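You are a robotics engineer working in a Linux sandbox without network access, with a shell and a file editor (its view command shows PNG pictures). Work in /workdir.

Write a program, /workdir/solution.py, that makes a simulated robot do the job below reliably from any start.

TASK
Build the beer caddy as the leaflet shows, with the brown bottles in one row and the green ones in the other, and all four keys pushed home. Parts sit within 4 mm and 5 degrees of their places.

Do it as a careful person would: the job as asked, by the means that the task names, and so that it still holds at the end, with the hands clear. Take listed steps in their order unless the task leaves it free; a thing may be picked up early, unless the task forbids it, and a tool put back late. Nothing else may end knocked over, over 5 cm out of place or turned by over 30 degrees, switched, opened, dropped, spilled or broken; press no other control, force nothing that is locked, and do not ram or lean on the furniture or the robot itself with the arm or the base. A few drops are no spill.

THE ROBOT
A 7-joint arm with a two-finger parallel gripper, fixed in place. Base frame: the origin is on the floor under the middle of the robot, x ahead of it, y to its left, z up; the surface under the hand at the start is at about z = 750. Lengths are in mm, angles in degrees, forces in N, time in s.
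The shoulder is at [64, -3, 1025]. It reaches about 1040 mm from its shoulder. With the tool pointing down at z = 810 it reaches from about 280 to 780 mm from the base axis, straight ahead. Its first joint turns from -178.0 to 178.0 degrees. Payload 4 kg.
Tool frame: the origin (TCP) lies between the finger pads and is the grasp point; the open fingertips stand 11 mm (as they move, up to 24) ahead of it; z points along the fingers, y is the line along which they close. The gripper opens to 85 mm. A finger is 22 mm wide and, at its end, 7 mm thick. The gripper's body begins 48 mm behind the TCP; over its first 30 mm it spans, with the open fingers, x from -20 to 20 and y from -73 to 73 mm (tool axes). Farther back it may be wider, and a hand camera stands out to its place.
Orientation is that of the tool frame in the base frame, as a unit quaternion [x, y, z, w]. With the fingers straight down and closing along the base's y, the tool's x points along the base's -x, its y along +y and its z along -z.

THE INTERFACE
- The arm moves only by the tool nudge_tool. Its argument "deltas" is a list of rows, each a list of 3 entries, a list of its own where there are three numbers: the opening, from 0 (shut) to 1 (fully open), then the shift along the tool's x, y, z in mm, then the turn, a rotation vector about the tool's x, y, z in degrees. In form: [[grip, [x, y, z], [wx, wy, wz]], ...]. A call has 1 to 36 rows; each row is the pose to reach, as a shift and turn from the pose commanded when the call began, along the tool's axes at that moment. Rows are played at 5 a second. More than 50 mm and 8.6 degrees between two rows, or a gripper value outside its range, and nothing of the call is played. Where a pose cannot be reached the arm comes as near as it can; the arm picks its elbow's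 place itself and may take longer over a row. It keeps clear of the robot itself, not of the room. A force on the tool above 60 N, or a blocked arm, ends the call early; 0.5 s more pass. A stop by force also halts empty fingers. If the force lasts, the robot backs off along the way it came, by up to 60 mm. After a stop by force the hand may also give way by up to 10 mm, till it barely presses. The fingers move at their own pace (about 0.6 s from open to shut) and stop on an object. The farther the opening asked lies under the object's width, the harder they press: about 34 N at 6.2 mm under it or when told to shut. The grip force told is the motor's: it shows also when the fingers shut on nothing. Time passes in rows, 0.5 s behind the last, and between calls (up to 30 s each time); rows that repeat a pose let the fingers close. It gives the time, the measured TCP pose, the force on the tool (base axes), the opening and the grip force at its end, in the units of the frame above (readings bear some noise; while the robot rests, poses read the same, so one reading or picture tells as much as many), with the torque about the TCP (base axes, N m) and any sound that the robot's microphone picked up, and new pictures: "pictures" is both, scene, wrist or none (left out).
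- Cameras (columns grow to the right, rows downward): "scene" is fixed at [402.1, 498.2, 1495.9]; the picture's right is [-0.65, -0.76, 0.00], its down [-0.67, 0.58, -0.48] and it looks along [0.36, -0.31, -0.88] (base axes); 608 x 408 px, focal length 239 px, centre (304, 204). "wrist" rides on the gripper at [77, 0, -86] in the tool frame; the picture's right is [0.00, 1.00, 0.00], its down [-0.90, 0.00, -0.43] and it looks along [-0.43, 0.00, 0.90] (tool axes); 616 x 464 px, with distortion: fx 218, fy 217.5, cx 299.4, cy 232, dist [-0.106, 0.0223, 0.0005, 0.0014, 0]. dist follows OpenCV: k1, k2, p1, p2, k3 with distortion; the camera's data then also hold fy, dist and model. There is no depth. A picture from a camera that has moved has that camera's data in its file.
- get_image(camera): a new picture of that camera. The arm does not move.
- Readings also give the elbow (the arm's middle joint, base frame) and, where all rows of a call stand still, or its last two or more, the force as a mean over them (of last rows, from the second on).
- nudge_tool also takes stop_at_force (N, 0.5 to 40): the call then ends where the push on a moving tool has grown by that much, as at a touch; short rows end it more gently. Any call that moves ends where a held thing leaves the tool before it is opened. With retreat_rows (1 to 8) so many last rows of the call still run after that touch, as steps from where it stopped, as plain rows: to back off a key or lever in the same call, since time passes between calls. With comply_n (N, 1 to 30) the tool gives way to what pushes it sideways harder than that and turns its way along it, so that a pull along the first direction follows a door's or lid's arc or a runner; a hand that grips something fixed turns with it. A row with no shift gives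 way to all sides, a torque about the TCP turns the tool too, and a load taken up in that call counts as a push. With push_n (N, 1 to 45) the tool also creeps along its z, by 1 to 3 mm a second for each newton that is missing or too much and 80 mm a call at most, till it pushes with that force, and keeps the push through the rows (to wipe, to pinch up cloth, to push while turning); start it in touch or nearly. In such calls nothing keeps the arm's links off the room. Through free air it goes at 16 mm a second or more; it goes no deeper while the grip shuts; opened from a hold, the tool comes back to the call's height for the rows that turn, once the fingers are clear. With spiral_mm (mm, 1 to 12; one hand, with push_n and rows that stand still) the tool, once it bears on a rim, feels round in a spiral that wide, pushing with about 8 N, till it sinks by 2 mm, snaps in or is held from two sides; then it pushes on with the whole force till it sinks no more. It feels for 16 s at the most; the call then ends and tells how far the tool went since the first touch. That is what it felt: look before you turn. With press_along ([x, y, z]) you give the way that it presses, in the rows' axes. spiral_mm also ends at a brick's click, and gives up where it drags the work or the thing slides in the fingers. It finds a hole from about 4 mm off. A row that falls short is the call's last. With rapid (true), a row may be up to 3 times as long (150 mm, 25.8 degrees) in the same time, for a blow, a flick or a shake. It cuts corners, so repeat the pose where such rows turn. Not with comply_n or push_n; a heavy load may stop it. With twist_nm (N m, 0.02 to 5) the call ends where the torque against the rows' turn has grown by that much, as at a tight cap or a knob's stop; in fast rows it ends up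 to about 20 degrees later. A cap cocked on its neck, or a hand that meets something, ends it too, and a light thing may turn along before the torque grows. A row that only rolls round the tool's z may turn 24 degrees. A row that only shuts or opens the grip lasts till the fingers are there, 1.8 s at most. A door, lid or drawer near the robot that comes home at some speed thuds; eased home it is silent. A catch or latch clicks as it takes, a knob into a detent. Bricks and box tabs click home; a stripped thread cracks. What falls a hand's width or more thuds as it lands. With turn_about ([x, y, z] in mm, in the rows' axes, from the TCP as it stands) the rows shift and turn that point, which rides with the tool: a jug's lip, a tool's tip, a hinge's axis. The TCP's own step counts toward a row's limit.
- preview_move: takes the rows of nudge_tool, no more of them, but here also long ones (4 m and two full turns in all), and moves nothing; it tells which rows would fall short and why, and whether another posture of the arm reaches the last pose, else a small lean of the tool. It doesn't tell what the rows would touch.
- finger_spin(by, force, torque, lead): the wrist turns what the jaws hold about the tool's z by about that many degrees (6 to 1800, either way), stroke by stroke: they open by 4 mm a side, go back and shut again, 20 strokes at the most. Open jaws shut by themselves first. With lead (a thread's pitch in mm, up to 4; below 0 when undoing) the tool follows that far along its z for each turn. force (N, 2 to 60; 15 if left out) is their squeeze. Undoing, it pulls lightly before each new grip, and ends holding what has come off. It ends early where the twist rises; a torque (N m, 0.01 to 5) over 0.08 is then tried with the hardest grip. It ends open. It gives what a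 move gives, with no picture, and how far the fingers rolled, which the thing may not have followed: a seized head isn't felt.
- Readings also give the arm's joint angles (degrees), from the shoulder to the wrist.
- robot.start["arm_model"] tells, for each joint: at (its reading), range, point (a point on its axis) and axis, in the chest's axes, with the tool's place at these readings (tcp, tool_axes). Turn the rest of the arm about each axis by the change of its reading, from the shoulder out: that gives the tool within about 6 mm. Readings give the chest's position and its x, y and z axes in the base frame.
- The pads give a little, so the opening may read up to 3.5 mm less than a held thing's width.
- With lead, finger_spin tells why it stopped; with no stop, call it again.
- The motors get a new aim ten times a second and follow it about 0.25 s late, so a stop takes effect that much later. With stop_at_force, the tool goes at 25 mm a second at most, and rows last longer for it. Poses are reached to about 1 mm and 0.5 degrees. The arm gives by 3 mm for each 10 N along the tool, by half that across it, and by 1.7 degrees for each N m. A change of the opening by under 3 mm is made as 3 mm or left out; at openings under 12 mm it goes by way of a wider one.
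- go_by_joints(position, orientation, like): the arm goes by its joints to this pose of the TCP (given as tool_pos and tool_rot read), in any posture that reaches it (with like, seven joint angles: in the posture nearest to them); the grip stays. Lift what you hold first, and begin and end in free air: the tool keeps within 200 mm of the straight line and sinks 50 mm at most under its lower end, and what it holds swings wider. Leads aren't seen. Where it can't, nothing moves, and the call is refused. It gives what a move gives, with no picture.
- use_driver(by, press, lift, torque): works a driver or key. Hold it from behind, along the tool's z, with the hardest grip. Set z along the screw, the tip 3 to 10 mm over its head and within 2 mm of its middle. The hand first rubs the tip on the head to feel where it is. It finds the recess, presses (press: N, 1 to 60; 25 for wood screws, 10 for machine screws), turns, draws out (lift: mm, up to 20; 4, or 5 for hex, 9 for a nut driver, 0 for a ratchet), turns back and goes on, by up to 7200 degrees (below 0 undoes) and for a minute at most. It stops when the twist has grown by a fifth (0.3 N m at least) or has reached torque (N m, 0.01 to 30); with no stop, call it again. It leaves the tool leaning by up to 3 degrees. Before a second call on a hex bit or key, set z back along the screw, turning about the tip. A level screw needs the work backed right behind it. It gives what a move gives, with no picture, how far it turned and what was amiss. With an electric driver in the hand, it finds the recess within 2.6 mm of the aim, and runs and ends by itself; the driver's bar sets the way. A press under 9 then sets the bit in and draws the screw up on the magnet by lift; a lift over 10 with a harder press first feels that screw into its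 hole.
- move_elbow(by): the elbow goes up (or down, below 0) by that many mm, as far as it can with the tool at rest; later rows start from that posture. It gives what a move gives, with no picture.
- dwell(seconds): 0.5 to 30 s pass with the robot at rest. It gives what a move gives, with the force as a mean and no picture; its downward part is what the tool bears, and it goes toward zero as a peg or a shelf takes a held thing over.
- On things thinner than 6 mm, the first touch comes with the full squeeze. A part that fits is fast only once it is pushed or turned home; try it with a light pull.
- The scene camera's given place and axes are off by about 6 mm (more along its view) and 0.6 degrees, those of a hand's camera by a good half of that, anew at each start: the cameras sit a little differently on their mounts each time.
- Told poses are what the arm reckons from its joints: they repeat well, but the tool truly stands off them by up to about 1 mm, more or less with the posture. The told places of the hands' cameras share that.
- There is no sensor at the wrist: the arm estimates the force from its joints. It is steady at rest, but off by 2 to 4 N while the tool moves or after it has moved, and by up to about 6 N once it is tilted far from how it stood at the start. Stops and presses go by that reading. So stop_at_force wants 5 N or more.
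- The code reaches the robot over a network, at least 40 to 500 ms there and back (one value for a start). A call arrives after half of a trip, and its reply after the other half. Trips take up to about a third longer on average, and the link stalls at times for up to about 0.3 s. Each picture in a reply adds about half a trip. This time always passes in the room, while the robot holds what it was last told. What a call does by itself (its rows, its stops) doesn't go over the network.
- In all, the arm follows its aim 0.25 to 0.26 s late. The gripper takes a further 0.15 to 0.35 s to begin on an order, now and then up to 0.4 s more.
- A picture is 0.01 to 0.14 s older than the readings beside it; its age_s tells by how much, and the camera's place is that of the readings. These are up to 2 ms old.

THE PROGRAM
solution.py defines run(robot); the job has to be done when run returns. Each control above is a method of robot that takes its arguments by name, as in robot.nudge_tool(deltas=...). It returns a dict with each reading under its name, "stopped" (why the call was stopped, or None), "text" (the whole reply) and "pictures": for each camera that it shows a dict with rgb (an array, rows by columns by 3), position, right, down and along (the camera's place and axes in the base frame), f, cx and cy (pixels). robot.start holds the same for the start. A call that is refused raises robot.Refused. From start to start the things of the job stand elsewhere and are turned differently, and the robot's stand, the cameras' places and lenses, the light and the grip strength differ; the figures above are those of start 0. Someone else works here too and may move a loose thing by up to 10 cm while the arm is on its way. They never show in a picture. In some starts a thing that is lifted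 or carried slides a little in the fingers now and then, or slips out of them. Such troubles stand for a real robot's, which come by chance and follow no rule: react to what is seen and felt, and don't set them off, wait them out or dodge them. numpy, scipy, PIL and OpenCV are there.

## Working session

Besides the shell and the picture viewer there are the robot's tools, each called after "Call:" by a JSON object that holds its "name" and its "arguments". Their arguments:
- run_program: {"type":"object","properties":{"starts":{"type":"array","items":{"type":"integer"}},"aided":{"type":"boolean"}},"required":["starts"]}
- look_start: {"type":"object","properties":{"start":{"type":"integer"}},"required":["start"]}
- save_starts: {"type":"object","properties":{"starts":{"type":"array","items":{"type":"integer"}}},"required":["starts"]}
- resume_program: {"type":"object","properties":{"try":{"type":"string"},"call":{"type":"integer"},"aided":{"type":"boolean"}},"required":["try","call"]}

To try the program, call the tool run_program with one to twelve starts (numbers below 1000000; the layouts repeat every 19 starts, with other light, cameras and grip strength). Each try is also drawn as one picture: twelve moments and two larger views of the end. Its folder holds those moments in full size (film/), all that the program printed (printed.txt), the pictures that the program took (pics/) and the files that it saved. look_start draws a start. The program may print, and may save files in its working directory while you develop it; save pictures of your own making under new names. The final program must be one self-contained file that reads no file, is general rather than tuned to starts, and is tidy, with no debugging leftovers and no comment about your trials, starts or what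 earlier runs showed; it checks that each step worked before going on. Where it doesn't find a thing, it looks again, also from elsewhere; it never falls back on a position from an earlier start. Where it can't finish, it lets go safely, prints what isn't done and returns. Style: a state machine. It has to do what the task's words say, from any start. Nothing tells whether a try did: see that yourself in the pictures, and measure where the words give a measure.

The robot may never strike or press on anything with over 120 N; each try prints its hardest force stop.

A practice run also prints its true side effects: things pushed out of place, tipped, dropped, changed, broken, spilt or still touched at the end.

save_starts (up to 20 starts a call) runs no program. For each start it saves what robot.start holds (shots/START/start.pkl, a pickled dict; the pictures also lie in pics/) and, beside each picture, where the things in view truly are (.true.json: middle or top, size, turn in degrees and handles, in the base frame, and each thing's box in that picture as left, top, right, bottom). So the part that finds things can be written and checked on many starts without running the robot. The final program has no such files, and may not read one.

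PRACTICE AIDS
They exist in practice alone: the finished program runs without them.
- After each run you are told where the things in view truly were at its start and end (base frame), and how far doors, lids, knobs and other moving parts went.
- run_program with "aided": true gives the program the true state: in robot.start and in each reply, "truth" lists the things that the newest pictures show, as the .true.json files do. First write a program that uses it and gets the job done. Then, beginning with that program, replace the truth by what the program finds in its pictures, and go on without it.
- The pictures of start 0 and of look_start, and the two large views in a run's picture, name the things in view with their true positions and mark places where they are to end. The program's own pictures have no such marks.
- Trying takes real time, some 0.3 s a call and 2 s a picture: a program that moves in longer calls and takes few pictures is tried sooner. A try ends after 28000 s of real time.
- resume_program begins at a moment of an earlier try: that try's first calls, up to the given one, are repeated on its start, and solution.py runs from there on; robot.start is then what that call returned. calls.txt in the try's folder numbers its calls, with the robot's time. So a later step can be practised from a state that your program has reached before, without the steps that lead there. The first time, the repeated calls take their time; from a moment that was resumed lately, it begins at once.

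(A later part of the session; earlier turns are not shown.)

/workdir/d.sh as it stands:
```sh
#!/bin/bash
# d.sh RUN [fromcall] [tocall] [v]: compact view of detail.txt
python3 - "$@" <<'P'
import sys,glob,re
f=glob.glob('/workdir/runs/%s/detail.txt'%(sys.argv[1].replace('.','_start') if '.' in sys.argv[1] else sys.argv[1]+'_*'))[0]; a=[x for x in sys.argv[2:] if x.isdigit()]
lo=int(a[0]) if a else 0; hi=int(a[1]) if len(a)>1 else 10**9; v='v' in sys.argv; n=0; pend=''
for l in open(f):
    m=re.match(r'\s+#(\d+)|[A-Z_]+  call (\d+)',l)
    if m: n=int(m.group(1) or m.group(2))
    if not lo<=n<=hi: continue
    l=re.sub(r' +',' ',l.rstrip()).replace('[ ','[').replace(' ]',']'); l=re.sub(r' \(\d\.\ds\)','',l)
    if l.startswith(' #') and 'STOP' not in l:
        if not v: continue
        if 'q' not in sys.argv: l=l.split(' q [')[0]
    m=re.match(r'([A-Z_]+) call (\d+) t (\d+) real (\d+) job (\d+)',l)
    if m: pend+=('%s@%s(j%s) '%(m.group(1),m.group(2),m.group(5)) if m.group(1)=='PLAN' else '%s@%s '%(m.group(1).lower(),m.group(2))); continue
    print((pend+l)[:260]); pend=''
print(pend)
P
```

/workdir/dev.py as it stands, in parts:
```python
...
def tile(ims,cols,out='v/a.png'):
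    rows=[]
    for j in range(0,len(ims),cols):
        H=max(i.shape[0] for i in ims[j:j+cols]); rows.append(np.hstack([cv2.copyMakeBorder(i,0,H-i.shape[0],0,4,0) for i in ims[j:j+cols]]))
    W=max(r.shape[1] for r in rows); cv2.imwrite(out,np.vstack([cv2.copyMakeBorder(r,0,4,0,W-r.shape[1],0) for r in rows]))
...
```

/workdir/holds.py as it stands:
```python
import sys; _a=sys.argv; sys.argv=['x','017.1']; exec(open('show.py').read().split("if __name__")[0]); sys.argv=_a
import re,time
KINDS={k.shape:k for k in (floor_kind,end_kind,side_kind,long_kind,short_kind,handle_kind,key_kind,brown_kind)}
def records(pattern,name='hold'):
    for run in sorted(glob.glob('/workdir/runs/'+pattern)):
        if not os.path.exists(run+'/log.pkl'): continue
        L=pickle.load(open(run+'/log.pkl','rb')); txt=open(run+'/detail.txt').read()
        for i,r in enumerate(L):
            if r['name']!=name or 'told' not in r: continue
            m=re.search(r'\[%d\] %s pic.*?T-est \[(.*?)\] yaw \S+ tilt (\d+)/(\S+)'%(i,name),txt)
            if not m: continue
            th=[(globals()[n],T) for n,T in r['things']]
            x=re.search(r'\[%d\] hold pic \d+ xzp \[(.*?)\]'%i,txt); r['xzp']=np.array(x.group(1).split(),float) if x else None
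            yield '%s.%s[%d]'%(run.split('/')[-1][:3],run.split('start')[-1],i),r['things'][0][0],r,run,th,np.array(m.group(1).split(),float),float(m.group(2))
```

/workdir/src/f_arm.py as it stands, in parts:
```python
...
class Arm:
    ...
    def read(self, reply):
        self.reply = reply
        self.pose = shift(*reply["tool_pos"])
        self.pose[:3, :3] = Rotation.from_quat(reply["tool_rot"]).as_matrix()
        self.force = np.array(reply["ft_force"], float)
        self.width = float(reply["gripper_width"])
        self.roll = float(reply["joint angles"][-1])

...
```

```bash
cd /workdir && ./d.sh 026.22 552 760 | grep -v UNEXP | cut -c1-210
```

```text
PLAN@552(j17)  plan handle key: key at [480. -499.8 757.] tilt 90 g24 -> [-115.4 0. 232.]
inspect@552  [152] key pic 558 score 1.23 at [480.7 -499.9 757.] z [-100. 0. 0.] T-est [-0. -0.2 -0.3] yaw 1.4 tilt 90/90.0
pick@558  [153] refit pic 561 key d [-0.4 0.2 1.2] sh 0.81 n 62 T-est [0. 0.3 -0.7] yaw -26.4 tilt 90/90.0
carry@566  [155] slide pic 569 SLID [0.1 1.4 8.9] sh 0.49 n 70 T-est [-4.4 0.4 2.6] yaw -0.2 tilt 3/9.0
 [156] slide pic 571 still sh 0.43 n 70 T-est [-4.1 -0. 4.1] yaw -0.3 tilt 12/0.2
 [157] slide pic 573 still sh 0.43 n 70 T-est [-4.1 -0.2 3.6] yaw -0.4 tilt 12/0.2
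 [158] hold pic 573 xzp [-0.2 -0.2 -0.] cad [1.1 0.1 -0.1 0.2 -4.5] sh 0.41 n 30 sup 0.75 T-est [-4.2 -0.3 3.3] yaw -0.4 tilt 12/0.2 | T-est [-2. -1.3 0.1]
 [159] slide pic 575 still sh 0.46 n 70 T-est [-4.8 -0.1 3.6] yaw -0.5 tilt 12/0.2
 [160] hold pic 575 xzp [-0.3 -0.3 -0.] cad [-1.2 -0.8 0.1 -0.6 -9.] sh 0.44 n 33 sup 0.85 T-est [-5. -0.2 3.2] yaw -0.5 tilt 12/0.2 | T-est [-0.8 -0.5 -0.1]
 [161] slide pic 577 still sh 0.49 n 70 T-est [-4.6 -0.4 2.9] yaw -0.0 tilt 12/0.3
 [162] hold pic 577 xzp [0.5 -0. 0.] cad [0.8 -0.1 -0. -0.1 -0.4] sh 0.50 n 37 sup 0.83 T-est [-4.7 -0.3 3.4] yaw -0.0 tilt 12/0.4 | T-est [-1.7 -0.4 0.]
TROUBLE the key has slid too far in the fingers
 [163] slide pic 579 still sh 0.36 n 70 T-est [-5.2 -0.4 2.5] yaw -0.2 tilt 12/0.2
 [164] slide pic 582 SLID [-2. 2.9 -7.5] sh 0.84 n 70 T-est [0.5 0.7 -0.8] yaw -0.3 tilt 78/82.4
 [165] slide pic 584 still sh 0.89 n 70 T-est [0.1 0.5 -0.8] yaw 42.9 tilt 86/90.2
approach@584 align@585  [166] slide pic 586 still sh 0.89 n 70 T-est [0.8 -0.3 -0.5] yaw -10.0 tilt 86/90.0
 [167] hold pic 586 xzp [0.5 -0.1 0.] cad [0. 0. 0. 0. 0.] sh 0.79 n 58 sup 0.67 T-est [0.6 -0.3 -0.] yaw -33.6 tilt 86/90.1 | T-est [-1.7 -0.4 0.]
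insert@586  touch beyond -0.9
release@594 survey@596  [168] key pic 612 score 0.61 at [657.4 200.9 768.6] z [-1. 100. -1.] T-est [-0.7 0.4 0.9] yaw -0.7 tilt 90/90.3
 [169] key pic 612 score 0.85 at [479.2 -499. 757.] z [-100. 0. 0.] T-est [-0. 0.1 -1.2] yaw 0.9 tilt 90/90.0
 [170] key pic 612 score 0.85 at [479.2 -499. 757.] z [-100. 0. 0.] T-est [-0. 0.1 -1.2] yaw 1.0 tilt 90/90.0
 [171] stock pic 612 ['key 479,-499 t90', 'key 657,200 t90'] (12.0s)
PLAN@612(j17)  plan handle key: key at [479.2 -499. 757.] tilt 90 g24 -> [-115.4 0. 232.]
inspect@612  [172] key pic 619 score 1.21 at [479.7 -499. 757.] z [-100. 0. 0.] T-est [-0. 0.5 -0.9] yaw -0.5 tilt 90/90.0
pick@619  [173] refit pic 622 key d [-0.1 -0.1 -1.] sh 0.88 n 65 T-est [-0. 0.3 -0.9] yaw 0.5 tilt 90/90.0
carry@627  [175] slide pic 630 SLID [0.9 2.1 -2.8] sh 0.61 n 70 T-est [3. 0.1 -0.9] yaw -0.3 tilt 0/2.8
 [176] slide pic 632 still sh 0.70 n 70 T-est [2.9 -0.8 -1.2] yaw -0.3 tilt 3/0.2
approach@632 align@633  [177] slide pic 634 still sh 0.60 n 70 T-est [2.8 -0.7 -1.1] yaw -0.3 tilt 3/0.1
 [178] hold pic 634 xzp [0.5 0.5 0.] cad [-0.3 -0.1 -0.4 0. 6.2] sh 0.61 n 35 sup 0.81 T-est [3. -0.5 -0.4] yaw -0.3 tilt 3/0.1 | T-est [-0.9 -1.1 0.4]
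 [179] slide pic 636 SLID [-1.2 0.5 2.5] sh 0.66 n 70 T-est [2.8 0.3 -0.3] yaw -0.4 tilt 3/2.6
 [180] hold pic 636 xzp [-0. -0. 0.] cad [0.1 0. -0.3 -0.1 0.6] sh 0.48 n 34 sup 0.79 T-est [2.8 0.6 -0.4] yaw -0.4 tilt 3/2.6 | T-est [-1. -1.1 0.3]
 [181] slide pic 638 still sh 0.69 n 70 T-est [3.1 0.1 -0.8] yaw -0.4 tilt 0/0.1
 [182] hold pic 638 xzp [0.2 -0.2 0.] cad [-0.3 -0. -0. -0. 0.7] sh 0.53 n 37 sup 0.80 T-est [2.8 0.2 -0.7] yaw -0.4 tilt 0/0.1 | T-est [-0.6 -1.1 0.]
 [183] hold pic 643 xzp [0.2 0.3 0.] cad [-0.3 -0.2 -0. -0.2 -2.9] sh 0.55 n 40 sup 0.80 T-est [3.1 0.6 0.2] yaw -0.3 tilt 0/0.2 | T-est [-0.4 -0.9 0.]
 [184] hold pic 647 xzp [0.1 0.1 0.] cad [-0.2 -0.2 0.1 -0. 0.1] sh 0.60 n 43 sup 0.80 T-est [3.5 0.2 -0.2] yaw -0.4 tilt 0/0.1 | T-est [-0.2 -0.8 -0.1]
 [185] hold pic 651 xzp [-0.1 -0.1 -0.] cad [0.3 0.3 0.3 0.1 0.3] sh 0.69 n 48 sup 0.80 T-est [3.3 0.7 0.2] yaw -0.1 tilt 0/0.2 | T-est [-0.6 -1.1 -0.3]
 [186] hold pic 655 xzp [0.1 -0. 0.] cad [-0.3 -0.3 0. -0. 0.2] sh 0.59 n 41 sup 0.78 T-est [3.5 0.1 0.1] yaw -0.1 tilt 0/0.2 | T-est [-0.3 -0.8 -0.]
TROUBLE the part does not go in
recover@655 carry@656  [187] slide pic 657 still sh 0.51 n 70 T-est [3.3 0.2 -0.5] yaw -0.5 tilt 0/0.1
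 [188] slide pic 659 still sh 0.63 n 70 T-est [2.6 0.8 -0.1] yaw -0.5 tilt 0/0.1
approach@659 align@660  [189] slide pic 661 still sh 0.76 n 70 T-est [2.5 0.6 0.4] yaw 0.1 tilt 0/0.1
 [190] hold pic 661 xzp [-0.2 -0.3 -0.] cad [0.5 0.2 -0.2 0.1 1.2] sh 0.68 n 48 sup 0.80 T-est [2.2 0.5 0.1] yaw 0.1 tilt 0/0.0 | T-est [-0.8 -0.9 0.2]
insert@661  [191] hold pic 666 xzp [0.2 0.2 0.] cad [-0.5 -0. 0.1 0. 0.] sh 0.66 n 47 sup 0.82 T-est [3.3 0.4 -0.6] yaw -0.4 tilt 0/0.1 | T-est [-0.3 -0.9 -0.1]
 [192] hold pic 670 xzp [0.2 0.1 0.] cad [0.2 0. 0. -0.1 -2.7] sh 0.64 n 47 sup 0.79 T-est [3.2 0.9 -0.5] yaw -0.5 tilt 0/0.0 | T-est [-0.5 -0.9 -0.]
 [193] hold pic 674 xzp [-0.4 -0.1 -0.] cad [0.1 -0.4 0.3 -0.3 -2.2] sh 0.62 n 44 sup 0.80 T-est [3.6 0.2 -0.3] yaw 0.1 tilt 0/0.1 | T-est [-0.6 -0.5 -0.3]
 [194] hold pic 678 xzp [-0.1 0. -0.] cad [-0.1 0.1 0.5 0. 0.5] sh 0.64 n 47 sup 0.76 T-est [3.3 0.3 -0.8] yaw 0.1 tilt 0/0.1 | T-est [-0.5 -0.6 -0.5]
TROUBLE the part does not go in
recover@678 carry@679  [195] slide pic 680 still sh 0.63 n 70 T-est [3.2 0.2 -0.7] yaw 0.0 tilt 0/0.1
 [196] slide pic 683 still sh 0.94 n 70 T-est [2.9 0.2 -0.3] yaw 12.6 tilt 90/90.0
approach@683 align@684  [197] slide pic 685 still sh 0.96 n 70 T-est [2.9 0.1 -0.9] yaw 12.6 tilt 90/90.0
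 [198] hold pic 685 xzp [0.1 -0.7 0.1] cad [0. 0. 0. 0. 0.] sh 0.89 n 65 sup 0.67 T-est [2.2 0.2 -1.1] yaw -14.9 tilt 90/90.1 | T-est [-0.5 -0.6 0.]
insert@685  touch beyond 2.1
release@694 survey@696  [199] key pic 712 score 0.58 at [657.6 200.9 769.7] z [0. -100. -5.] T-est [0.7 0.7 0.7] yaw -1.9 tilt 90/92.8
 [200] key pic 712 score 0.78 at [479.3 -498.5 757.] z [-100. 0. 0.] T-est [-0. -0.1 -0.8] yaw 0.6 tilt 90/90.0
 [201] key pic 712 score 0.78 at [479.3 -498.5 757.] z [-100. 0. 0.] T-est [-0. -0.1 -0.8] yaw 0.6 tilt 90/90.0
 [202] stock pic 712 ['key 479,-498 t90', 'key 657,200 t92'] (12.5s)
PLAN@712(j17)  plan handle key: key at [479.3 -498.5 757.] tilt 90 g24 -> [-115.4 0. 232.]
inspect@712  [203] key pic 719 score 1.20 at [479.8 -498.7 757.] z [-100. 0. 0.] T-est [-0. 0. -0.4] yaw 0.5 tilt 90/90.0
pick@719  [204] refit pic 722 key d [-0.3 -0.1 -0.2] sh 0.91 n 67 T-est [-0. -0.2 -0.5] yaw 0.7 tilt 90/90.0
carry@727  [206] slide pic 730 SLID [0.4 2.2 -1.3] sh 0.62 n 69 T-est [2.9 0.2 -1.2] yaw -0.2 tilt 0/1.2
 [207] slide pic 732 still sh 0.59 n 69 T-est [2.4 -0.3 -1.] yaw -0.2 tilt 1/0.2
approach@732 align@733  [208] slide pic 734 still sh 0.58 n 69 T-est [2.9 -0.3 -1.1] yaw -0.1 tilt 2/0.3
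 [209] hold pic 734 xzp [1.1 0.3 0.1] cad [-0.4 -0.1 -0.2 -0.1 0.9] sh 0.49 n 33 sup 0.77 T-est [2.8 -0.1 0.] yaw -0.1 tilt 2/0.4 | T-est [-0.7 -1.1 0.2]
insert@734  [210] hold pic 739 xzp [-0.2 -0.1 -0.] cad [-0. -0.1 -0. -0. 0.4] sh 0.49 n 33 sup 0.81 T-est [2.6 0. -0.3] yaw -0.2 tilt 1/0.1 | T-est [-0.6 -1. 0.]
 [211] hold pic 743 xzp [-0. 0.1 -0.] cad [0.3 0. -0.1 0.1 0.9] sh 0.64 n 43 sup 0.78 T-est [3.1 0.1 0.] yaw -0.1 tilt 1/0.1 | T-est [-0.9 -1. 0.1]
 [212] hold pic 747 xzp [0.1 0. 0.] cad [-0.4 0.1 -0.3 -0. 0.1] sh 0.67 n 45 sup 0.80 T-est [3.3 0.4 0.2] yaw -0.3 tilt 1/0.1 | T-est [-0.5 -1.1 0.3]
 [213] hold pic 751 xzp [-0.3 -0. -0.] cad [0. -0.1 -0. -0.1 0.4] sh 0.66 n 44 sup 0.78 T-est [3.2 0.1 -0.7] yaw -0.1 tilt 1/0.1 | T-est [-0.6 -1. 0.]
TROUBLE the part does not go in
recover@751 carry@752  [214] slide pic 753 still sh 0.64 n 69 T-est [3.2 0.8 -0.5] yaw -0.2 tilt 1/0.1
 [215] slide pic 755 still sh 0.58 n 69 T-est [2.8 1.1 -0.2] yaw -0.3 tilt 1/0.1
approach@755 align@756  [216] slide pic 757 still sh 0.58 n 69 T-est [3.2 0.4 0.2] yaw -0.2 tilt 1/0.1
 [217] hold pic 757 xzp [-0.1 -0.1 -0.] cad [0.2 0.2 -0. 0.1 0.3] sh 0.70 n 46 sup 0.78 T-est [3.2 0.5 0.] yaw -0.2 tilt 1/0.1 | T-est [-0.7 -1.1 0.]
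insert@757 
```

```bash
cd /workdir && python3 show.py 026.22 154 155 157 174 175 177 185 s=5 c=4 pad=40 both
```

```text
(no output)
```

View /workdir/v/a.png

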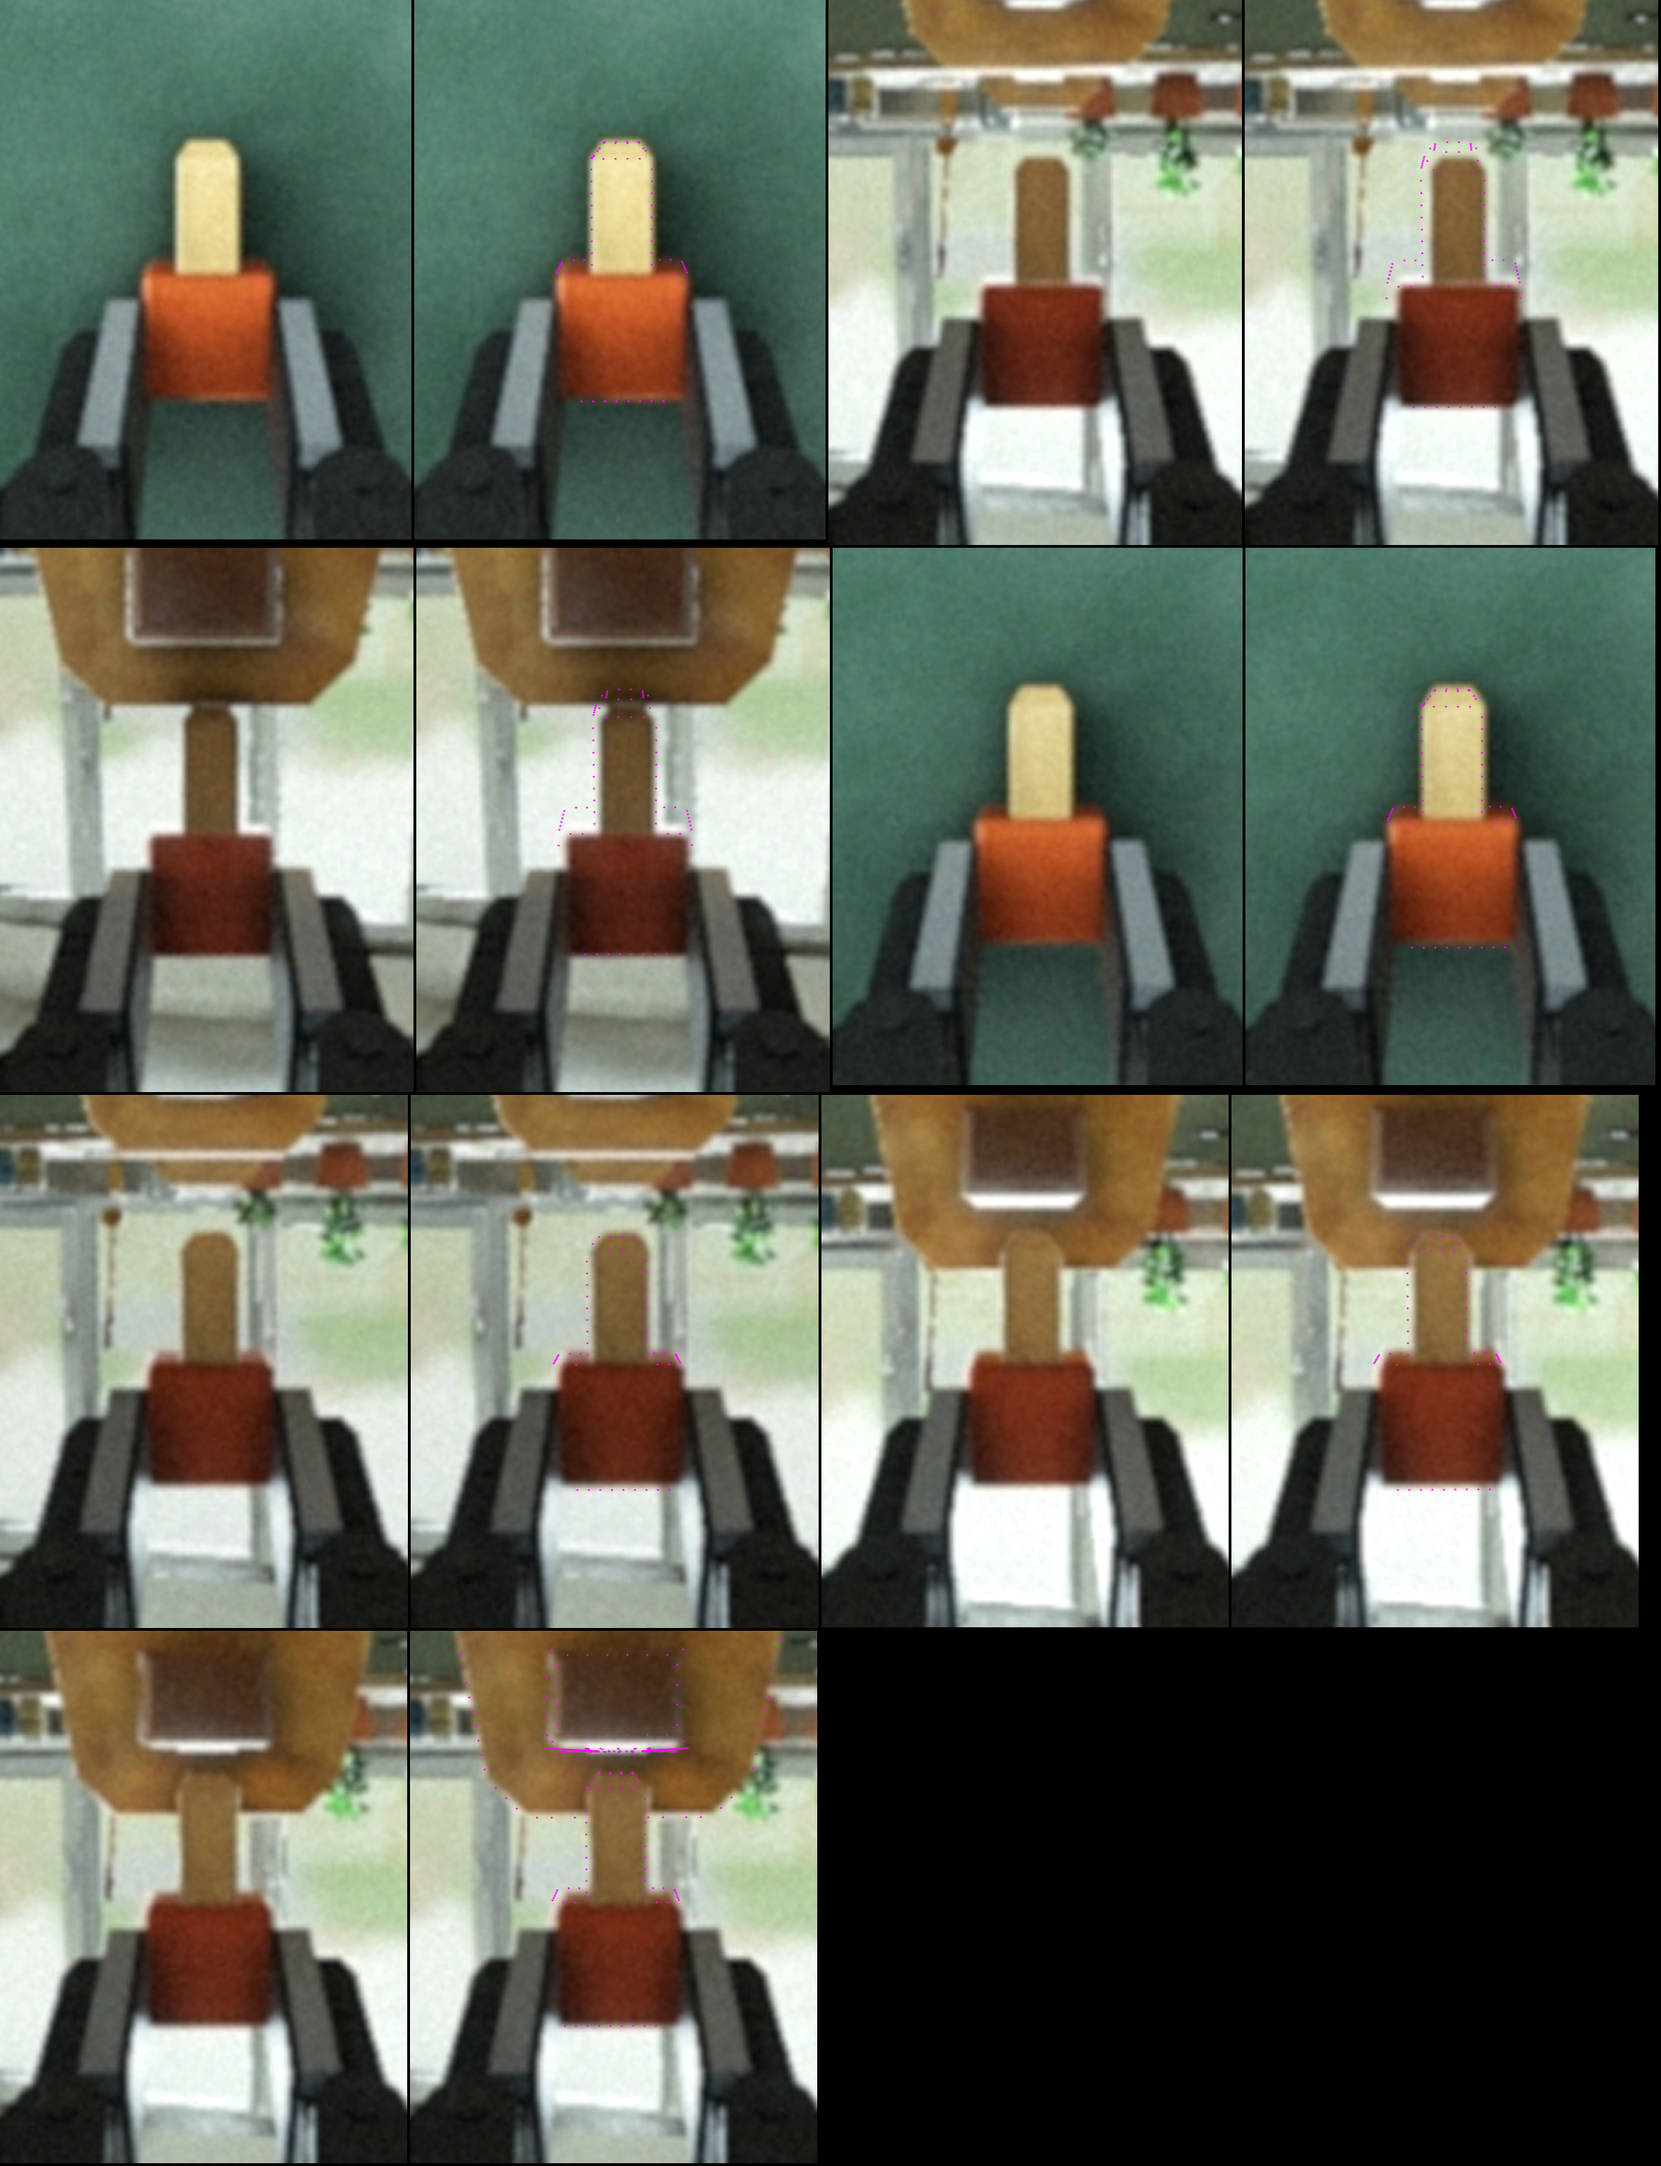

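```bash
cd /workdir && cat t25.py; cat dev.py | head -60; ./d.sh 026.30 622 720 | grep -v UNEXP | cut -c1-190 | head -24
```

```text
exec(open('holds.py').read())
out=[]
for tag,name,r,run,th,err,tilt in records(sys.argv[1],'slide'):
    if len(sys.argv)>2 and (name=='BOTTLE')!=(sys.argv[2]=='b'): continue
    shape,P=th[0]; kind=KINDS[shape]; v=logview(r,0,run)
    s=Sighting.__new__(Sighting); s.points,s.ways=r['points'],r['ways']
    true=carry(P,shape.centre)+P[:3,:3]@err
    src=open('src/e_find.py').read(); 
    if 'fs2' not in globals():
        code=src[src.index('def fit_slide'):src.index('def fit_with_caddy')].replace('def fit_slide','def fs2').replace('return max([still] + slid, key=lambda fit: fit.merit)','return still,max(slid,key=lambda fit: fit.merit)'); exec(code)
    a,b=fs2(v,s,kind,r['held'],r['width'])
    P0=v.tool@r['held']; P1=v.tool@b.change@r['held']
    e0=(true-carry(P0,shape.centre))@P0[:3,:3]; e1=(true-carry(P1,shape.centre))@P1[:3,:3]
    out.append((name,tag,a.merit,b.merit,a.share,b.share,unscrew(b.change)[[0,2,4]],e0,e1,tilt,tilt_of(P0),tilt_of(P1)))
pickle.dump(out,open('slides.pkl','wb'))
np.set_printoptions(precision=1,suppress=True)
for o in sorted(out,key=lambda o:(o[0],o[3]-o[2])):
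    if o[3]>o[2]-.3 or norm(o[7][[0,2]])>3.5: print('%-6s %-11s gain %.1f sh %.2f %.2f'%(o[0],o[1],o[3]-o[2],o[4],o[5]),o[6],'e0',o[7][[0,2]],'e1',o[8][[0,2]],'tilt %d / %.1f %.1f'%o[9:])
print(len(out))
import glob,json,pickle,os,sys
exec(''.join(open(f).read() for f in sorted(glob.glob('/workdir/src/*.py'))))
NOMINAL=shift(77,0,-86); NOMINAL[:3,:3]=np.array([[0,1,0],[-0.9027,0,-0.4303],[-0.4303,0,0.9027]]).T
def loadview(path,mount,opening=85.):
    d=json.load(open(path+'.json')); d['rgb']=cv2.imread(path+'.png')[...,::-1]
    if not isinstance(mount,Camera): c=Camera(); c.mount=mount; mount=c
    v=View(d,mount,None,opening); v.tool=v.told@inv(NOMINAL)
    return v
def overlay(v,things,s=3,crop=None,others=(),pad=25):
    im=cv2.resize(v.rgb[...,::-1].astype('u1'),None,fx=s,fy=s,interpolation=cv2.INTER_CUBIC); al=[]
    for sh,T in things:
        P=carry(T,sh.edges(carry(inv(T),v.eye))[0]); ok=v.sees(P,list(things)+list(others))
        for u in v.pixels(P[ok]):
            c=((u+.5)*s-.5); al.append(c); cv2.circle(im,(int(c[0]*16),int(c[1]*16)),12,(255,0,255),-1,cv2.LINE_AA,4)
    if crop is None and al:
        al=np.array(al); l,t=np.maximum(al.min(0)-pad*s,0).astype(int); r,b=(al.max(0)+pad*s).astype(int); return im[t:b,l:r]
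    if crop is None: return im
    l,t,r,b=[int(c*s) for c in crop]; return im[t:b,l:r]
def tile(ims,cols,out='v/a.png'):
    rows=[]
    for j in range(0,len(ims),cols):
        H=max(i.shape[0] for i in ims[j:j+cols]); rows.append(np.hstack([cv2.copyMakeBorder(i,0,H-i.shape[0],0,4,0) for i in ims[j:j+cols]]))
    W=max(r.shape[1] for r in rows); cv2.imwrite(out,np.vstack([cv2.copyMakeBorder(r,0,4,0,W-r.shape[1],0) for r in rows]))
def rectv(v,T,xr,yr,s=4,grid=10,lab=20,axes=(0,1),gamma=1):
    xs=np.arange(xr[0],xr[1],1/s); ys=np.arange(yr[1],yr[0],-1/s); X,Y=np.meshgrid(xs,ys)
    P=T[:3,3]+X[...,None]*T[:3,axes[0]]+Y[...,None]*T[:3,axes[1]]; u=v.pixels(P).astype('f4')
    im=cv2.remap(v.rgb[...,::-1].astype('u1'),u[...,0],u[...,1],cv2.INTER_CUBIC); im=(255*(im/255.)**gamma).astype('u1')
    if grid:
        ov=im.copy()
        for g in range(int(np.ceil(xr[0]/grid))*grid,int(xr[1])+1,grid): a=int(round((g-xr[0])*s)); cv2.line(ov,(a,0),(a,len(ys)),(255,255,0),1)
        for g in range(int(np.ceil(yr[0]/grid))*grid,int(yr[1])+1,grid): a=int(round((yr[1]-g)*s)); cv2.line(ov,(0,a),(len(xs),a),(255,255,0),1)
        im=cv2.addWeighted(im,.7,ov,.3,0)
        for g in range(int(np.ceil(xr[0]/lab))*lab,int(xr[1])+1,lab): cv2.putText(im,str(g),(int((g-xr[0])*s)+1,12),0,.42,(255,0,255),1)
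        for g in range(int(np.ceil(yr[0]/lab))*lab,int(yr[1])+1,lab): cv2.putText(im,str(g),(1,int((yr[1]-g)*s)-1),0,.42,(255,0,255),1)
    return im
def edge_report(views,shape,T,others=(),reach=2.5,minn=6):
    """per straight edge: least-squares 3D offset of the picture edges"""
    groups={}
    for v in views:
        pts,ways=shape.edges(carry(inv(T),v.eye)); P=carry(T,pts); ok=v.sees(P,[(shape,T)]+list(others))
        if not ok.any(): continue
        tgt,ac,con=find_edges(v,P[ok],ways[ok]@T[:3,:3].T,reach)
        at=v.pixels(P[ok]); r=np.sum((tgt-at)*ac,1)
        J=np.array([np.sum((v.pixels(P[ok]+.1*T[:3,k])-at)*ac,1)/.1 for k in range(3)]).T
        for p,w,ri,j,c in zip(pts[ok],ways[ok],r,J,con):
            if c<8: continue
            w=w*np.sign(w[np.argmax(np.abs(w))]); key=tuple(np.round(np.r_[w,p-w*(p@w)],1)+0.); groups.setdefault(key,[]).append(np.r_[j,ri])
    for k,g in sorted(groups.items()):
        g=np.array(g)
        if len(g)<minn: continue
        w=np.ones(len(g))
        for _ in range(6):
            A=(g[:,:3].T*w)@g[:,:3]+np.eye(3)*.05; d=np.linalg.solve(A,g[:,:3].T@(w*g[:,3])); e=g[:,3]-g[:,:3]@d; w=1/(1+(e/.4)**2)
        sd=np.sqrt(np.diag(np.linalg.inv(A)))*.4
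        print('dir',*[float(x) for x in k[:3]],'at',*[float(x) for x in k[3:]],'n',len(g),'off',' '.join('%5.2f'%x if s<.5 else '    -' for x,s in zip(d,sd)),'med %.2f'%np.median(np.abs(e)))
np.set_printoptions(precision=2,suppress=True,linewidth=160)
def survey_paths(k): return [f[:-4] for f in sorted(glob.glob(f'/workdir/sv/{k}/*_wrist.png'))][1:]
def truth(k):
    out={}
    for f in glob.glob(f'/workdir/shots/{k}/pics/*.true.json'):
PLAN@622(j18)  plan handle key: key at [280.4 253. 757.] tilt 90 g21 -> [-115.4 0. 232.]
inspect@622  [178] key pic 627 score 1.25 at [280. 254. 757.] z [-100. 0. 0.] T-est [-0. 0. -0.] yaw -16.4 tilt 90/90.0
pick@627  [179] refit pic 630 key d [-0.4 0.3 0.6] sh 0.82 n 61 T-est [-0. 0.3 -0.4] yaw -17.0 tilt 90/90.0
carry@635  [181] slide pic 639 SLID [-3.8 1.5 15.5] sh 1.00 n 42 T-est [5.6 -0.4 -2.5] yaw 0.4 tilt 3/15.5
 [182] slide pic 641 still sh 1.00 n 42 T-est [4.5 -0.1 -2.6] yaw 0.6 tilt 13/0.2
 [183] slide pic 643 SLID [-2.7 3.5 -0.1] sh 1.00 n 42 T-est [5.1 -0.2 2.1] yaw -0.4 tilt 13/0.1
 [184] hold pic 643 xzp [-0.6 -0.3 0.1] cad [-0.5 -0. -0.3 0.1 -0.3] sh 0.80 n 35 sup 0.80 T-est [4.5 -0.2 2.2] yaw -0.4 tilt 13/0.2 | T-est [-0.1 0. 0.3]
 [185] slide pic 645 still sh 1.00 n 42 T-est [4.1 -0.4 1.7] yaw 0.6 tilt 13/0.2
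 [186] hold pic 645 xzp [0.2 0.1 0.1] cad [-0.1 -0.1 -0. 0. 0.1] sh 0.80 n 35 sup 0.79 T-est [4.4 -0.4 1.6] yaw 0.6 tilt 13/0.3 | T-est [-0.1 0.2 0.]
 [187] hold pic 650 xzp [-0. 0. 0.] cad [-0.4 0.1 -0.1 0. 0.2] sh 0.89 n 39 sup 0.82 T-est [4. -0.3 2.3] yaw 0.1 tilt 13/0.3 | T-est [0.3 0.1 0.1]
 [188] hold pic 654 xzp [-0. 0.1 0.] cad [0.1 -0.3 -0.2 0. -1.3] sh 0.95 n 21 sup 0.80 T-est [4.3 0.5 1.8] yaw 0.1 tilt 13/0.2 | T-est [0.2 0.4 0.2]
 [189] hold pic 658 xzp [-0. 0. -0.] cad [0.8 0.1 -0. -0. 0.4] sh 0.77 n 34 sup 0.80 T-est [5.1 -0.5 1.8] yaw 0.2 tilt 13/0.2 | T-est [-0.6 0.3 0.]
 [190] hold pic 662 xzp [-0. 0.1 0.] cad [-0.8 -0.1 -0. -0. -0.8] sh 0.97 n 29 sup 0.82 T-est [4.3 -0.4 2.1] yaw 0.2 tilt 13/0.2 | T-est [0.1 0.3 0.]
TROUBLE the part does not go in
 [191] slide pic 664 still sh 1.00 n 42 T-est [4.1 -0.4 2.5] yaw 0.2 tilt 13/0.3
 [192] slide pic 666 still sh 0.98 n 42 T-est [4.6 0.4 2.4] yaw 0.2 tilt 13/0.3
 [193] slide pic 668 still sh 1.00 n 42 T-est [5. 0.3 2.4] yaw -0.5 tilt 13/0.4
 [194] hold pic 668 xzp [-0.1 0. 0.] cad [0.2 -0.1 -0. -0. -0.4] sh 0.80 n 35 sup 0.82 T-est [5. 0.3 2.5] yaw -0.5 tilt 13/0.4 | T-est [-0.1 0.4 0.]
insert@668  [195] hold pic 673 xzp [-0.1 -0. -0.] cad [-0.1 0.3 -0.3 -0. 0.3] sh 0.83 n 15 sup 0.80 T-est [4.3 0.3 1.8] yaw 0.4 tilt 13/0.1 | T-est [-0. 0.2 0.3]
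 [196] hold pic 677 xzp [0.1 0.1 0.] cad [0.3 -0.1 0.1 0.1 1.] sh 0.91 n 40 sup 0.79 T-est [4.1 0.3 2.6] yaw 0.4 tilt 13/0.1 | T-est [-0.3 0.3 -0.1]
 [197] hold pic 681 xzp [-0. 0. 0.] cad [-0.3 0.1 -0.1 -0.1 13.7] sh 0.95 n 42 sup 0.79 T-est [4.1 0.5 1.9] yaw 0.3 tilt 13/0.1 | T-est [0. 0.1 0.1]
 [198] hold pic 685 xzp [-0.1 0. 0.] cad [0.5 -0.1 0.1 -0. -13.2] sh 0.95 n 36 sup 0.82 T-est [5. 0.3 2.8] yaw 0.4 tilt 13/0.1 | T-est [-0.5 0.2 -0.1]
TROUBLE the part does not go in
 [199] slide pic 687 still sh 0.98 n 42 T-est [4.6 0.6 2.8] yaw 0.3 tilt 13/0.1
```

```bash
cd /workdir && ./d.sh 026.31 0 30 | cut -c1-330;  ./d.sh 026.31 160 340 | cut -c1-230; ./d.sh 026.35 478 500 | cut -c1-200
```

```text
rise@1 survey@2  mount [2.99, -0.36, 7.69, 0.21, -0.31, 0.11] (array([574.2, -35.5]), np.float64(1.23), 'T-est [0.7 -0.5 0.] yaw -0.2 tilt 0/0.0')
 [0] key pic 19 score 0.90 at [504.4 173. 780.] z [0. 0. 100.] T-est [0.3 -0.6 0.] yaw -1.0 tilt 0/0.0
 [1] key pic 19 score 0.95 at [416. 114.3 757.] z [-100. 0. 0.] T-est [0. 1. 0.1] yaw -37.2 tilt 90/90.0
 [2] key pic 19 score 0.79 at [603.1 179.5 780.] z [0. 0. 100.] T-est [-0.9 -0.6 0.] yaw -1.1 tilt 0/0.0
 [3] key pic 19 score -0.02 at [750.7 141.5 772.] z [0. 0. -100.] T-est [-2.6 -2.7 -0.] yaw -5.2 tilt 0/180.0
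 [4] stock pic 19 ['handl 511,226 t0', 'short 434,-266 t0', 'short 594,-266 t0', 'long 514,-310 t0', 'side 514,-354 t0', 'side 514,-398 t0', 'end 514,-442 t0', 'end 514,-486 t0', 'brown 516,294 t0', 'brown 632,280 t0', 'brown 396,298 t0', 'green 506,386 t0', '
calibrate@19  mount [1.52, -1.72, 7.33, 0.07, -0.16, 0.17] (array([574.3, -35.5]), np.float64(1.22), 'T-est [0.7 -0.5 0.] yaw -0.2 tilt 0/0.0')
 site (array([520. , -48.9]), 90)

 [47] refit pic 163 key d [-0.4 0.6 0.4 0. -2.9 0.8] sh 0.89 n 57 T-est [0.3 -1.2 0.2] yaw 0.1 tilt 0/0.8
carry@168  [49] slide pic 172 SLID [-1. 0.8 2.1] sh 1.00 n 22 T-est [-0.2 -0.9 1.8] yaw -0.3 tilt 1/2.2
 [50] slide pic 174 SLID [-0.1 0.5 -0.2] sh 1.00 n 22 T-est [-0.1 -1.5 2.1] yaw -0.2 tilt 2/0.2
 [51] slide pic 176 still sh 1.00 n 22 T-est [-0. -1.5 2.] yaw -0.2 tilt 2/0.2
approach@176 align@177  [52] slide pic 178 still sh 1.00 n 22 T-est [-0.2 -1.4 2.3] yaw -0.2 tilt 1/0.3
 [53] hold pic 178 xzp [-0.8 -0.2 -0.1] cad [2.8 -0.6 0.3 0.4 0.] sh 0.65 n 17 sup 0.75 T-est [-0.4 -2.2 2.1] yaw -0.2 tilt 1/0.2 | T-est [-2.4 1.2 -0.3]
insert@178  touch beyond 1.3
release@183 PLAN@185(j2)  plan floor key: key at [380.4 549.9 772.] tilt 0 g8 -> [115.4 0. 4.]
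inspect@185  [54] key pic 191 score 0.05 at [390.2 555.3 776.8] z [-16. 24. -96.] T-est [3.7 -9.5 2.] yaw 8.5 tilt 0/163.2
 UNEXPECTED wedge key [382.0, 551.0, 772.0] yaw -35.0 tilt 0 off 10
 [55] key pic 197 score 0.07 at [381.4 551.3 771.5] z [-2. 0. 100.] T-est [-0.7 -0.1 0.5] yaw -0.3 tilt 0/1.1
TROUBLE the key is not where it was
recover@197 rise@198 survey@198  [56] key pic 215 score 0.87 at [415.7 114.4 757.] z [-100. 0. 0.] T-est [0. 1.4 0.2] yaw -37.5 tilt 90/90.0
 [57] key pic 215 score 0.57 at [603.2 179.7 780.] z [0. 0. 100.] T-est [-1. -0.3 0.] yaw -1.7 tilt 0/0.0
 [58] stock pic 215 ['handl 511,226 t0', 'short 434,-266 t0', 'short 594,-266 t0', 'long 514,-310 t0', 'side 514,-354 t0', 'side 514,-398 t0', 'brown 396,299 t0', 'brown 516,294 t0', 'brown 632,281 t0', 'green 386,389 t0', 'green 
PLAN@215(j2)  plan set down the key: key at [603.2 179.7 780.] tilt 0 g7 -> [380. 550. 750.]
inspect@215  UNEXPECTED wedge key [747.0, 141.0, 772.0] yaw 140.0 tilt 0 off 149
 [59] key pic 220 score 0.81 at [602.9 179.4 780.] z [0. 0. 100.] T-est [-0.9 -0.8 0.] yaw 1.0 tilt 0/0.0
pick@220  [60] refit pic 225 key d [0.1 0.3 0.8] sh 0.86 n 64 T-est [-1.1 -0.6 0.] yaw 0.2 tilt 0/0.0
carry@230  [62] slide pic 234 SLID [-1.6 4.5 -0.2] sh 0.97 n 38 T-est [-0.7 0.2 3.2] yaw -0.1 tilt 0/0.3
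 [63] slide pic 236 still sh 0.95 n 38 T-est [-1.7 0.4 2.9] yaw 0.5 tilt 0/0.1
approach@236  #237 STOP stopped in row 5: the force on the tool changed by as much a [-0.7 -1. 0.7]
TROUBLE the hand touched something
recover@237 carry@238  [64] slide pic 239 still sh 0.97 n 38 T-est [-1.1 0.1 3.4] yaw 0.5 tilt 1/0.4
 [65] slide pic 241 still sh 0.97 n 38 T-est [-1.1 0.5 3.4] yaw -0.0 tilt 1/0.3
approach@241  #242 STOP stopped in row 5: the force on the tool changed by as much a [0.1 0.5 2.2]
TROUBLE the hand touched something
recover@242 carry@243  [66] slide pic 244 still sh 0.95 n 38 T-est [-1.5 0.2 3.] yaw 0.1 tilt 0/0.5
 [67] slide pic 249 still sh 0.92 n 38 T-est [-2. -0.8 3.2] yaw 0.0 tilt 0/0.2
approach@249 align@250  [68] slide pic 251 SLID [-1.8 1.9 0.4] sh 0.92 n 38 T-est [-2.6 -1.2 5.5] yaw 0.0 tilt 0/0.6
 [69] hold pic 251 xzp [-0.3 -0.4 0.1] cad [0.3 -0.2 0. -0. 0.] sh 0.72 n 29 sup 0.90 T-est [-2.9 -1.3 5.2] yaw 0.0 tilt 0/0.7 | T-est [0. 0.8 -0.]
 UNEXPECTED wedge key [605.0, 178.0, 819.0] yaw -62.0 tilt 0 off 6
 [70] slide pic 253 SLID [-2.5 2. 1.7] sh 0.97 n 38 T-est [-3.6 -0.5 7.6] yaw 0.1 tilt 0/1.8
 [71] hold pic 253 xzp [0.3 -0.2 0.] cad [0. -0.3 -0. 0. 0.] sh 0.66 n 27 sup 0.92 T-est [-3.3 -0.5 7.3] yaw 0.1 tilt 0/1.8 | T-est [0.3 0.9 0.]
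 UNEXPECTED wedge key [606.0, 177.0, 822.0] yaw -62.0 tilt 2 off 8
 [72] slide pic 255 still sh 0.97 n 38 T-est [-3.7 -0.8 7.4] yaw 0.1 tilt 2/0.3
 [73] hold pic 255 xzp [0. -0.3 0.1] cad [0.3 -0.3 0.1 -0.1 0.] sh 0.74 n 29 sup 0.89 T-est [-3.7 -0.8 7.1] yaw 0.1 tilt 2/0.3 | T-est [0.1 0.9 -0.1]
insert@255  touch beyond 4.6
release@265 survey@267  UNEXPECTED wedge key [578.0, 181.0, 769.0] yaw -129.0 tilt 90 off 27
 [74] key pic 283 score 0.91 at [415.8 114.3 757.] z [-100. 0. 0.] T-est [0. 1.2 0.2] yaw -37.9 tilt 90/90.0
 [75] key pic 283 score 0.81 at [577.7 181.9 769.] z [0. 100. 0.] T-est [0.5 0. -0.8] yaw 0.4 tilt 90/90.0
 [76] key pic 283 score -0.05 at [750.9 137.8 772.] z [0. 0. -100.] T-est [3.8 -3.2 -0.] yaw 39.4 tilt 0/180.0
 [77] stock pic 283 ['handl 511,226 t0', 'short 434,-266 t0', 'short 594,-266 t0', 'long 514,-310 t0', 'side 514,-354 t0', 'side 514,-398 t0', 'brown 516,294 t0', 'brown 396,299 t0', 'brown 632,280 t0', 'green 386,389 t0', 'green 
PLAN@283(j2)  plan set down the key: key at [415.8 114.3 757.] tilt 90 g28 -> [476.9 552.1 757.]
inspect@283  [78] key pic 289 score 0.83 at [415.9 114.1 757.] z [-100. 0. 0.] T-est [-0. 1.1 -0.1] yaw -36.9 tilt 90/90.0
pick@289  [79] refit pic 292 key d [-0.3 0.2 0.8] sh 0.82 n 75 T-est [0. 1.4 0.1] yaw -37.7 tilt 90/90.0
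carry@297  [81] slide pic 301 still sh 0.87 n 63 T-est [-0.1 -0.4 0.5] yaw 30.7 tilt 90/90.2
approach@301 align@302  [82] slide pic 303 still sh 0.92 n 63 T-est [-0. 0.1 -0.] yaw 5.4 tilt 90/90.0
 [83] hold pic 303 xzp [-0.9 0.6 0.1] cad [0. 0. 0. 0. 0.] sh 0.76 n 47 sup 0.67 T-est [0.5 -0.2 -0.9] yaw 20.8 tilt 90/90.1 | T-est [0.2 0.7 0.]
insert@303  touch beyond 0.7
release@307 PLAN@309(j2)  plan floor key: key at [454.8 550.1 757.] tilt 90 g12 -> [115.4 0. 4.]
inspect@309  [84] key pic 315 score -0.10 at [446.3 548. 772.] z [0. 0. -100.] T-est [6.3 7.6 15.] yaw 33.3 tilt 90/180.0
 UNEXPECTED wedge key [456.0, 550.0, 757.0] yaw 5.0 tilt 90 off 18
 [85] key pic 319 score -0.06 at [440.1 545.9 772.] z [0. 0. -100.] T-est [12.4 10.8 15.] yaw 39.2 tilt 90/180.0
TROUBLE the key is not where it was
recover@319 rise@320 survey@320  [86] key pic 337 score 0.81 at [577.5 182.2 769.] z [0. 100. 0.] T-est [0.6 0. -1.2] yaw 0.2 tilt 90/90.0
 [87] key pic 337 score -0.04 at [750.4 137.9 772.] z [0. 0. -100.] T-est [3.7 -2.7 -0.] yaw 38.6 tilt 0/180.0
 [88] stock pic 337 ['handl 511,226 t0', 'short 434,-266 t0', 'short 594,-266 t0', 'long 514,-310 t0', 'side 514,-354 t0', 'side 514,-398 t0', 'brown 516,294 t0', 'brown 396,299 t0', 'brown 632,280 t0', 'green 506,387 t0', 'green 
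PLAN@337(j2)  plan None
 plan None
TROUBLE no way to take a key
recover@337 rise@338 survey@338 
PLAN@478(j13)  plan green bottle: green bottle at [616.5 379.9 853.5] tilt 0 g0 -> [-65.6 -33. 26.]
inspect@478 pick@478  [129] refit pic 481 green bottle d [-0.8 -0.9] sh 0.38 n 52 T?
TROUBLE the green bottle is not where it was
recover@481 rise@482 survey@482  [130] key pic 498 score 0.99 at [393.1 172.5 757.] z [-100. 0. 0.] T-est [0. -0.7 1.] yaw -43.2 tilt 90/90.0
 [131] key pic 498 score 0.96 at [584. 192.6 780.] z [0. 0. 100.] T-est [-0.1 0.6 0.] yaw 1.9 tilt 0/0.0
 [132] key pic 498 score 0.99 at [393.1 172.5 757.] z [-100. 0. 0.] T-est [0. -0.7 1.] yaw -43.2 tilt 90/90.0
 [133] stock pic 498 ['handl 580,230 t0', 'green 720,379 t0', 'green 616,380 t0', 'key 393,172 t90', 'key 584,192 t0'] (10.9s)
PLAN@498(j13)  plan green bottle: green bottle at [616.3 380.2 853.5] tilt 0 g0 -> [-65.6 -33. 26.]
inspect@498 pick@498  [134] refit pic 501 green bottle d [-0. -0.2] sh 0.38 n 53 T?
TROUBLE the green bottle is not where it was
```

```bash
cd /workdir && python3 show.py 026.31 54:0 54:1 84:0 49 62 s=5 c=4 pad=25 both; cp v/a.png v/b.png; python3 show.py 026.30 180 181 183 s=5 c=6 pad=30 both; cp v/a.png v/c.png;  python3 show.py 026.35 129 s=2 c=2 pad=30 both; python3 -c "
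import cv2
exec(open('dev.py').read())
tile([cv2.imread('v/'+n+'.png') for n in 'bca'],1)
im=cv2.imread('v/a.png'); print(im.shape)"
```

```text
(2402, 2966, 3)
```

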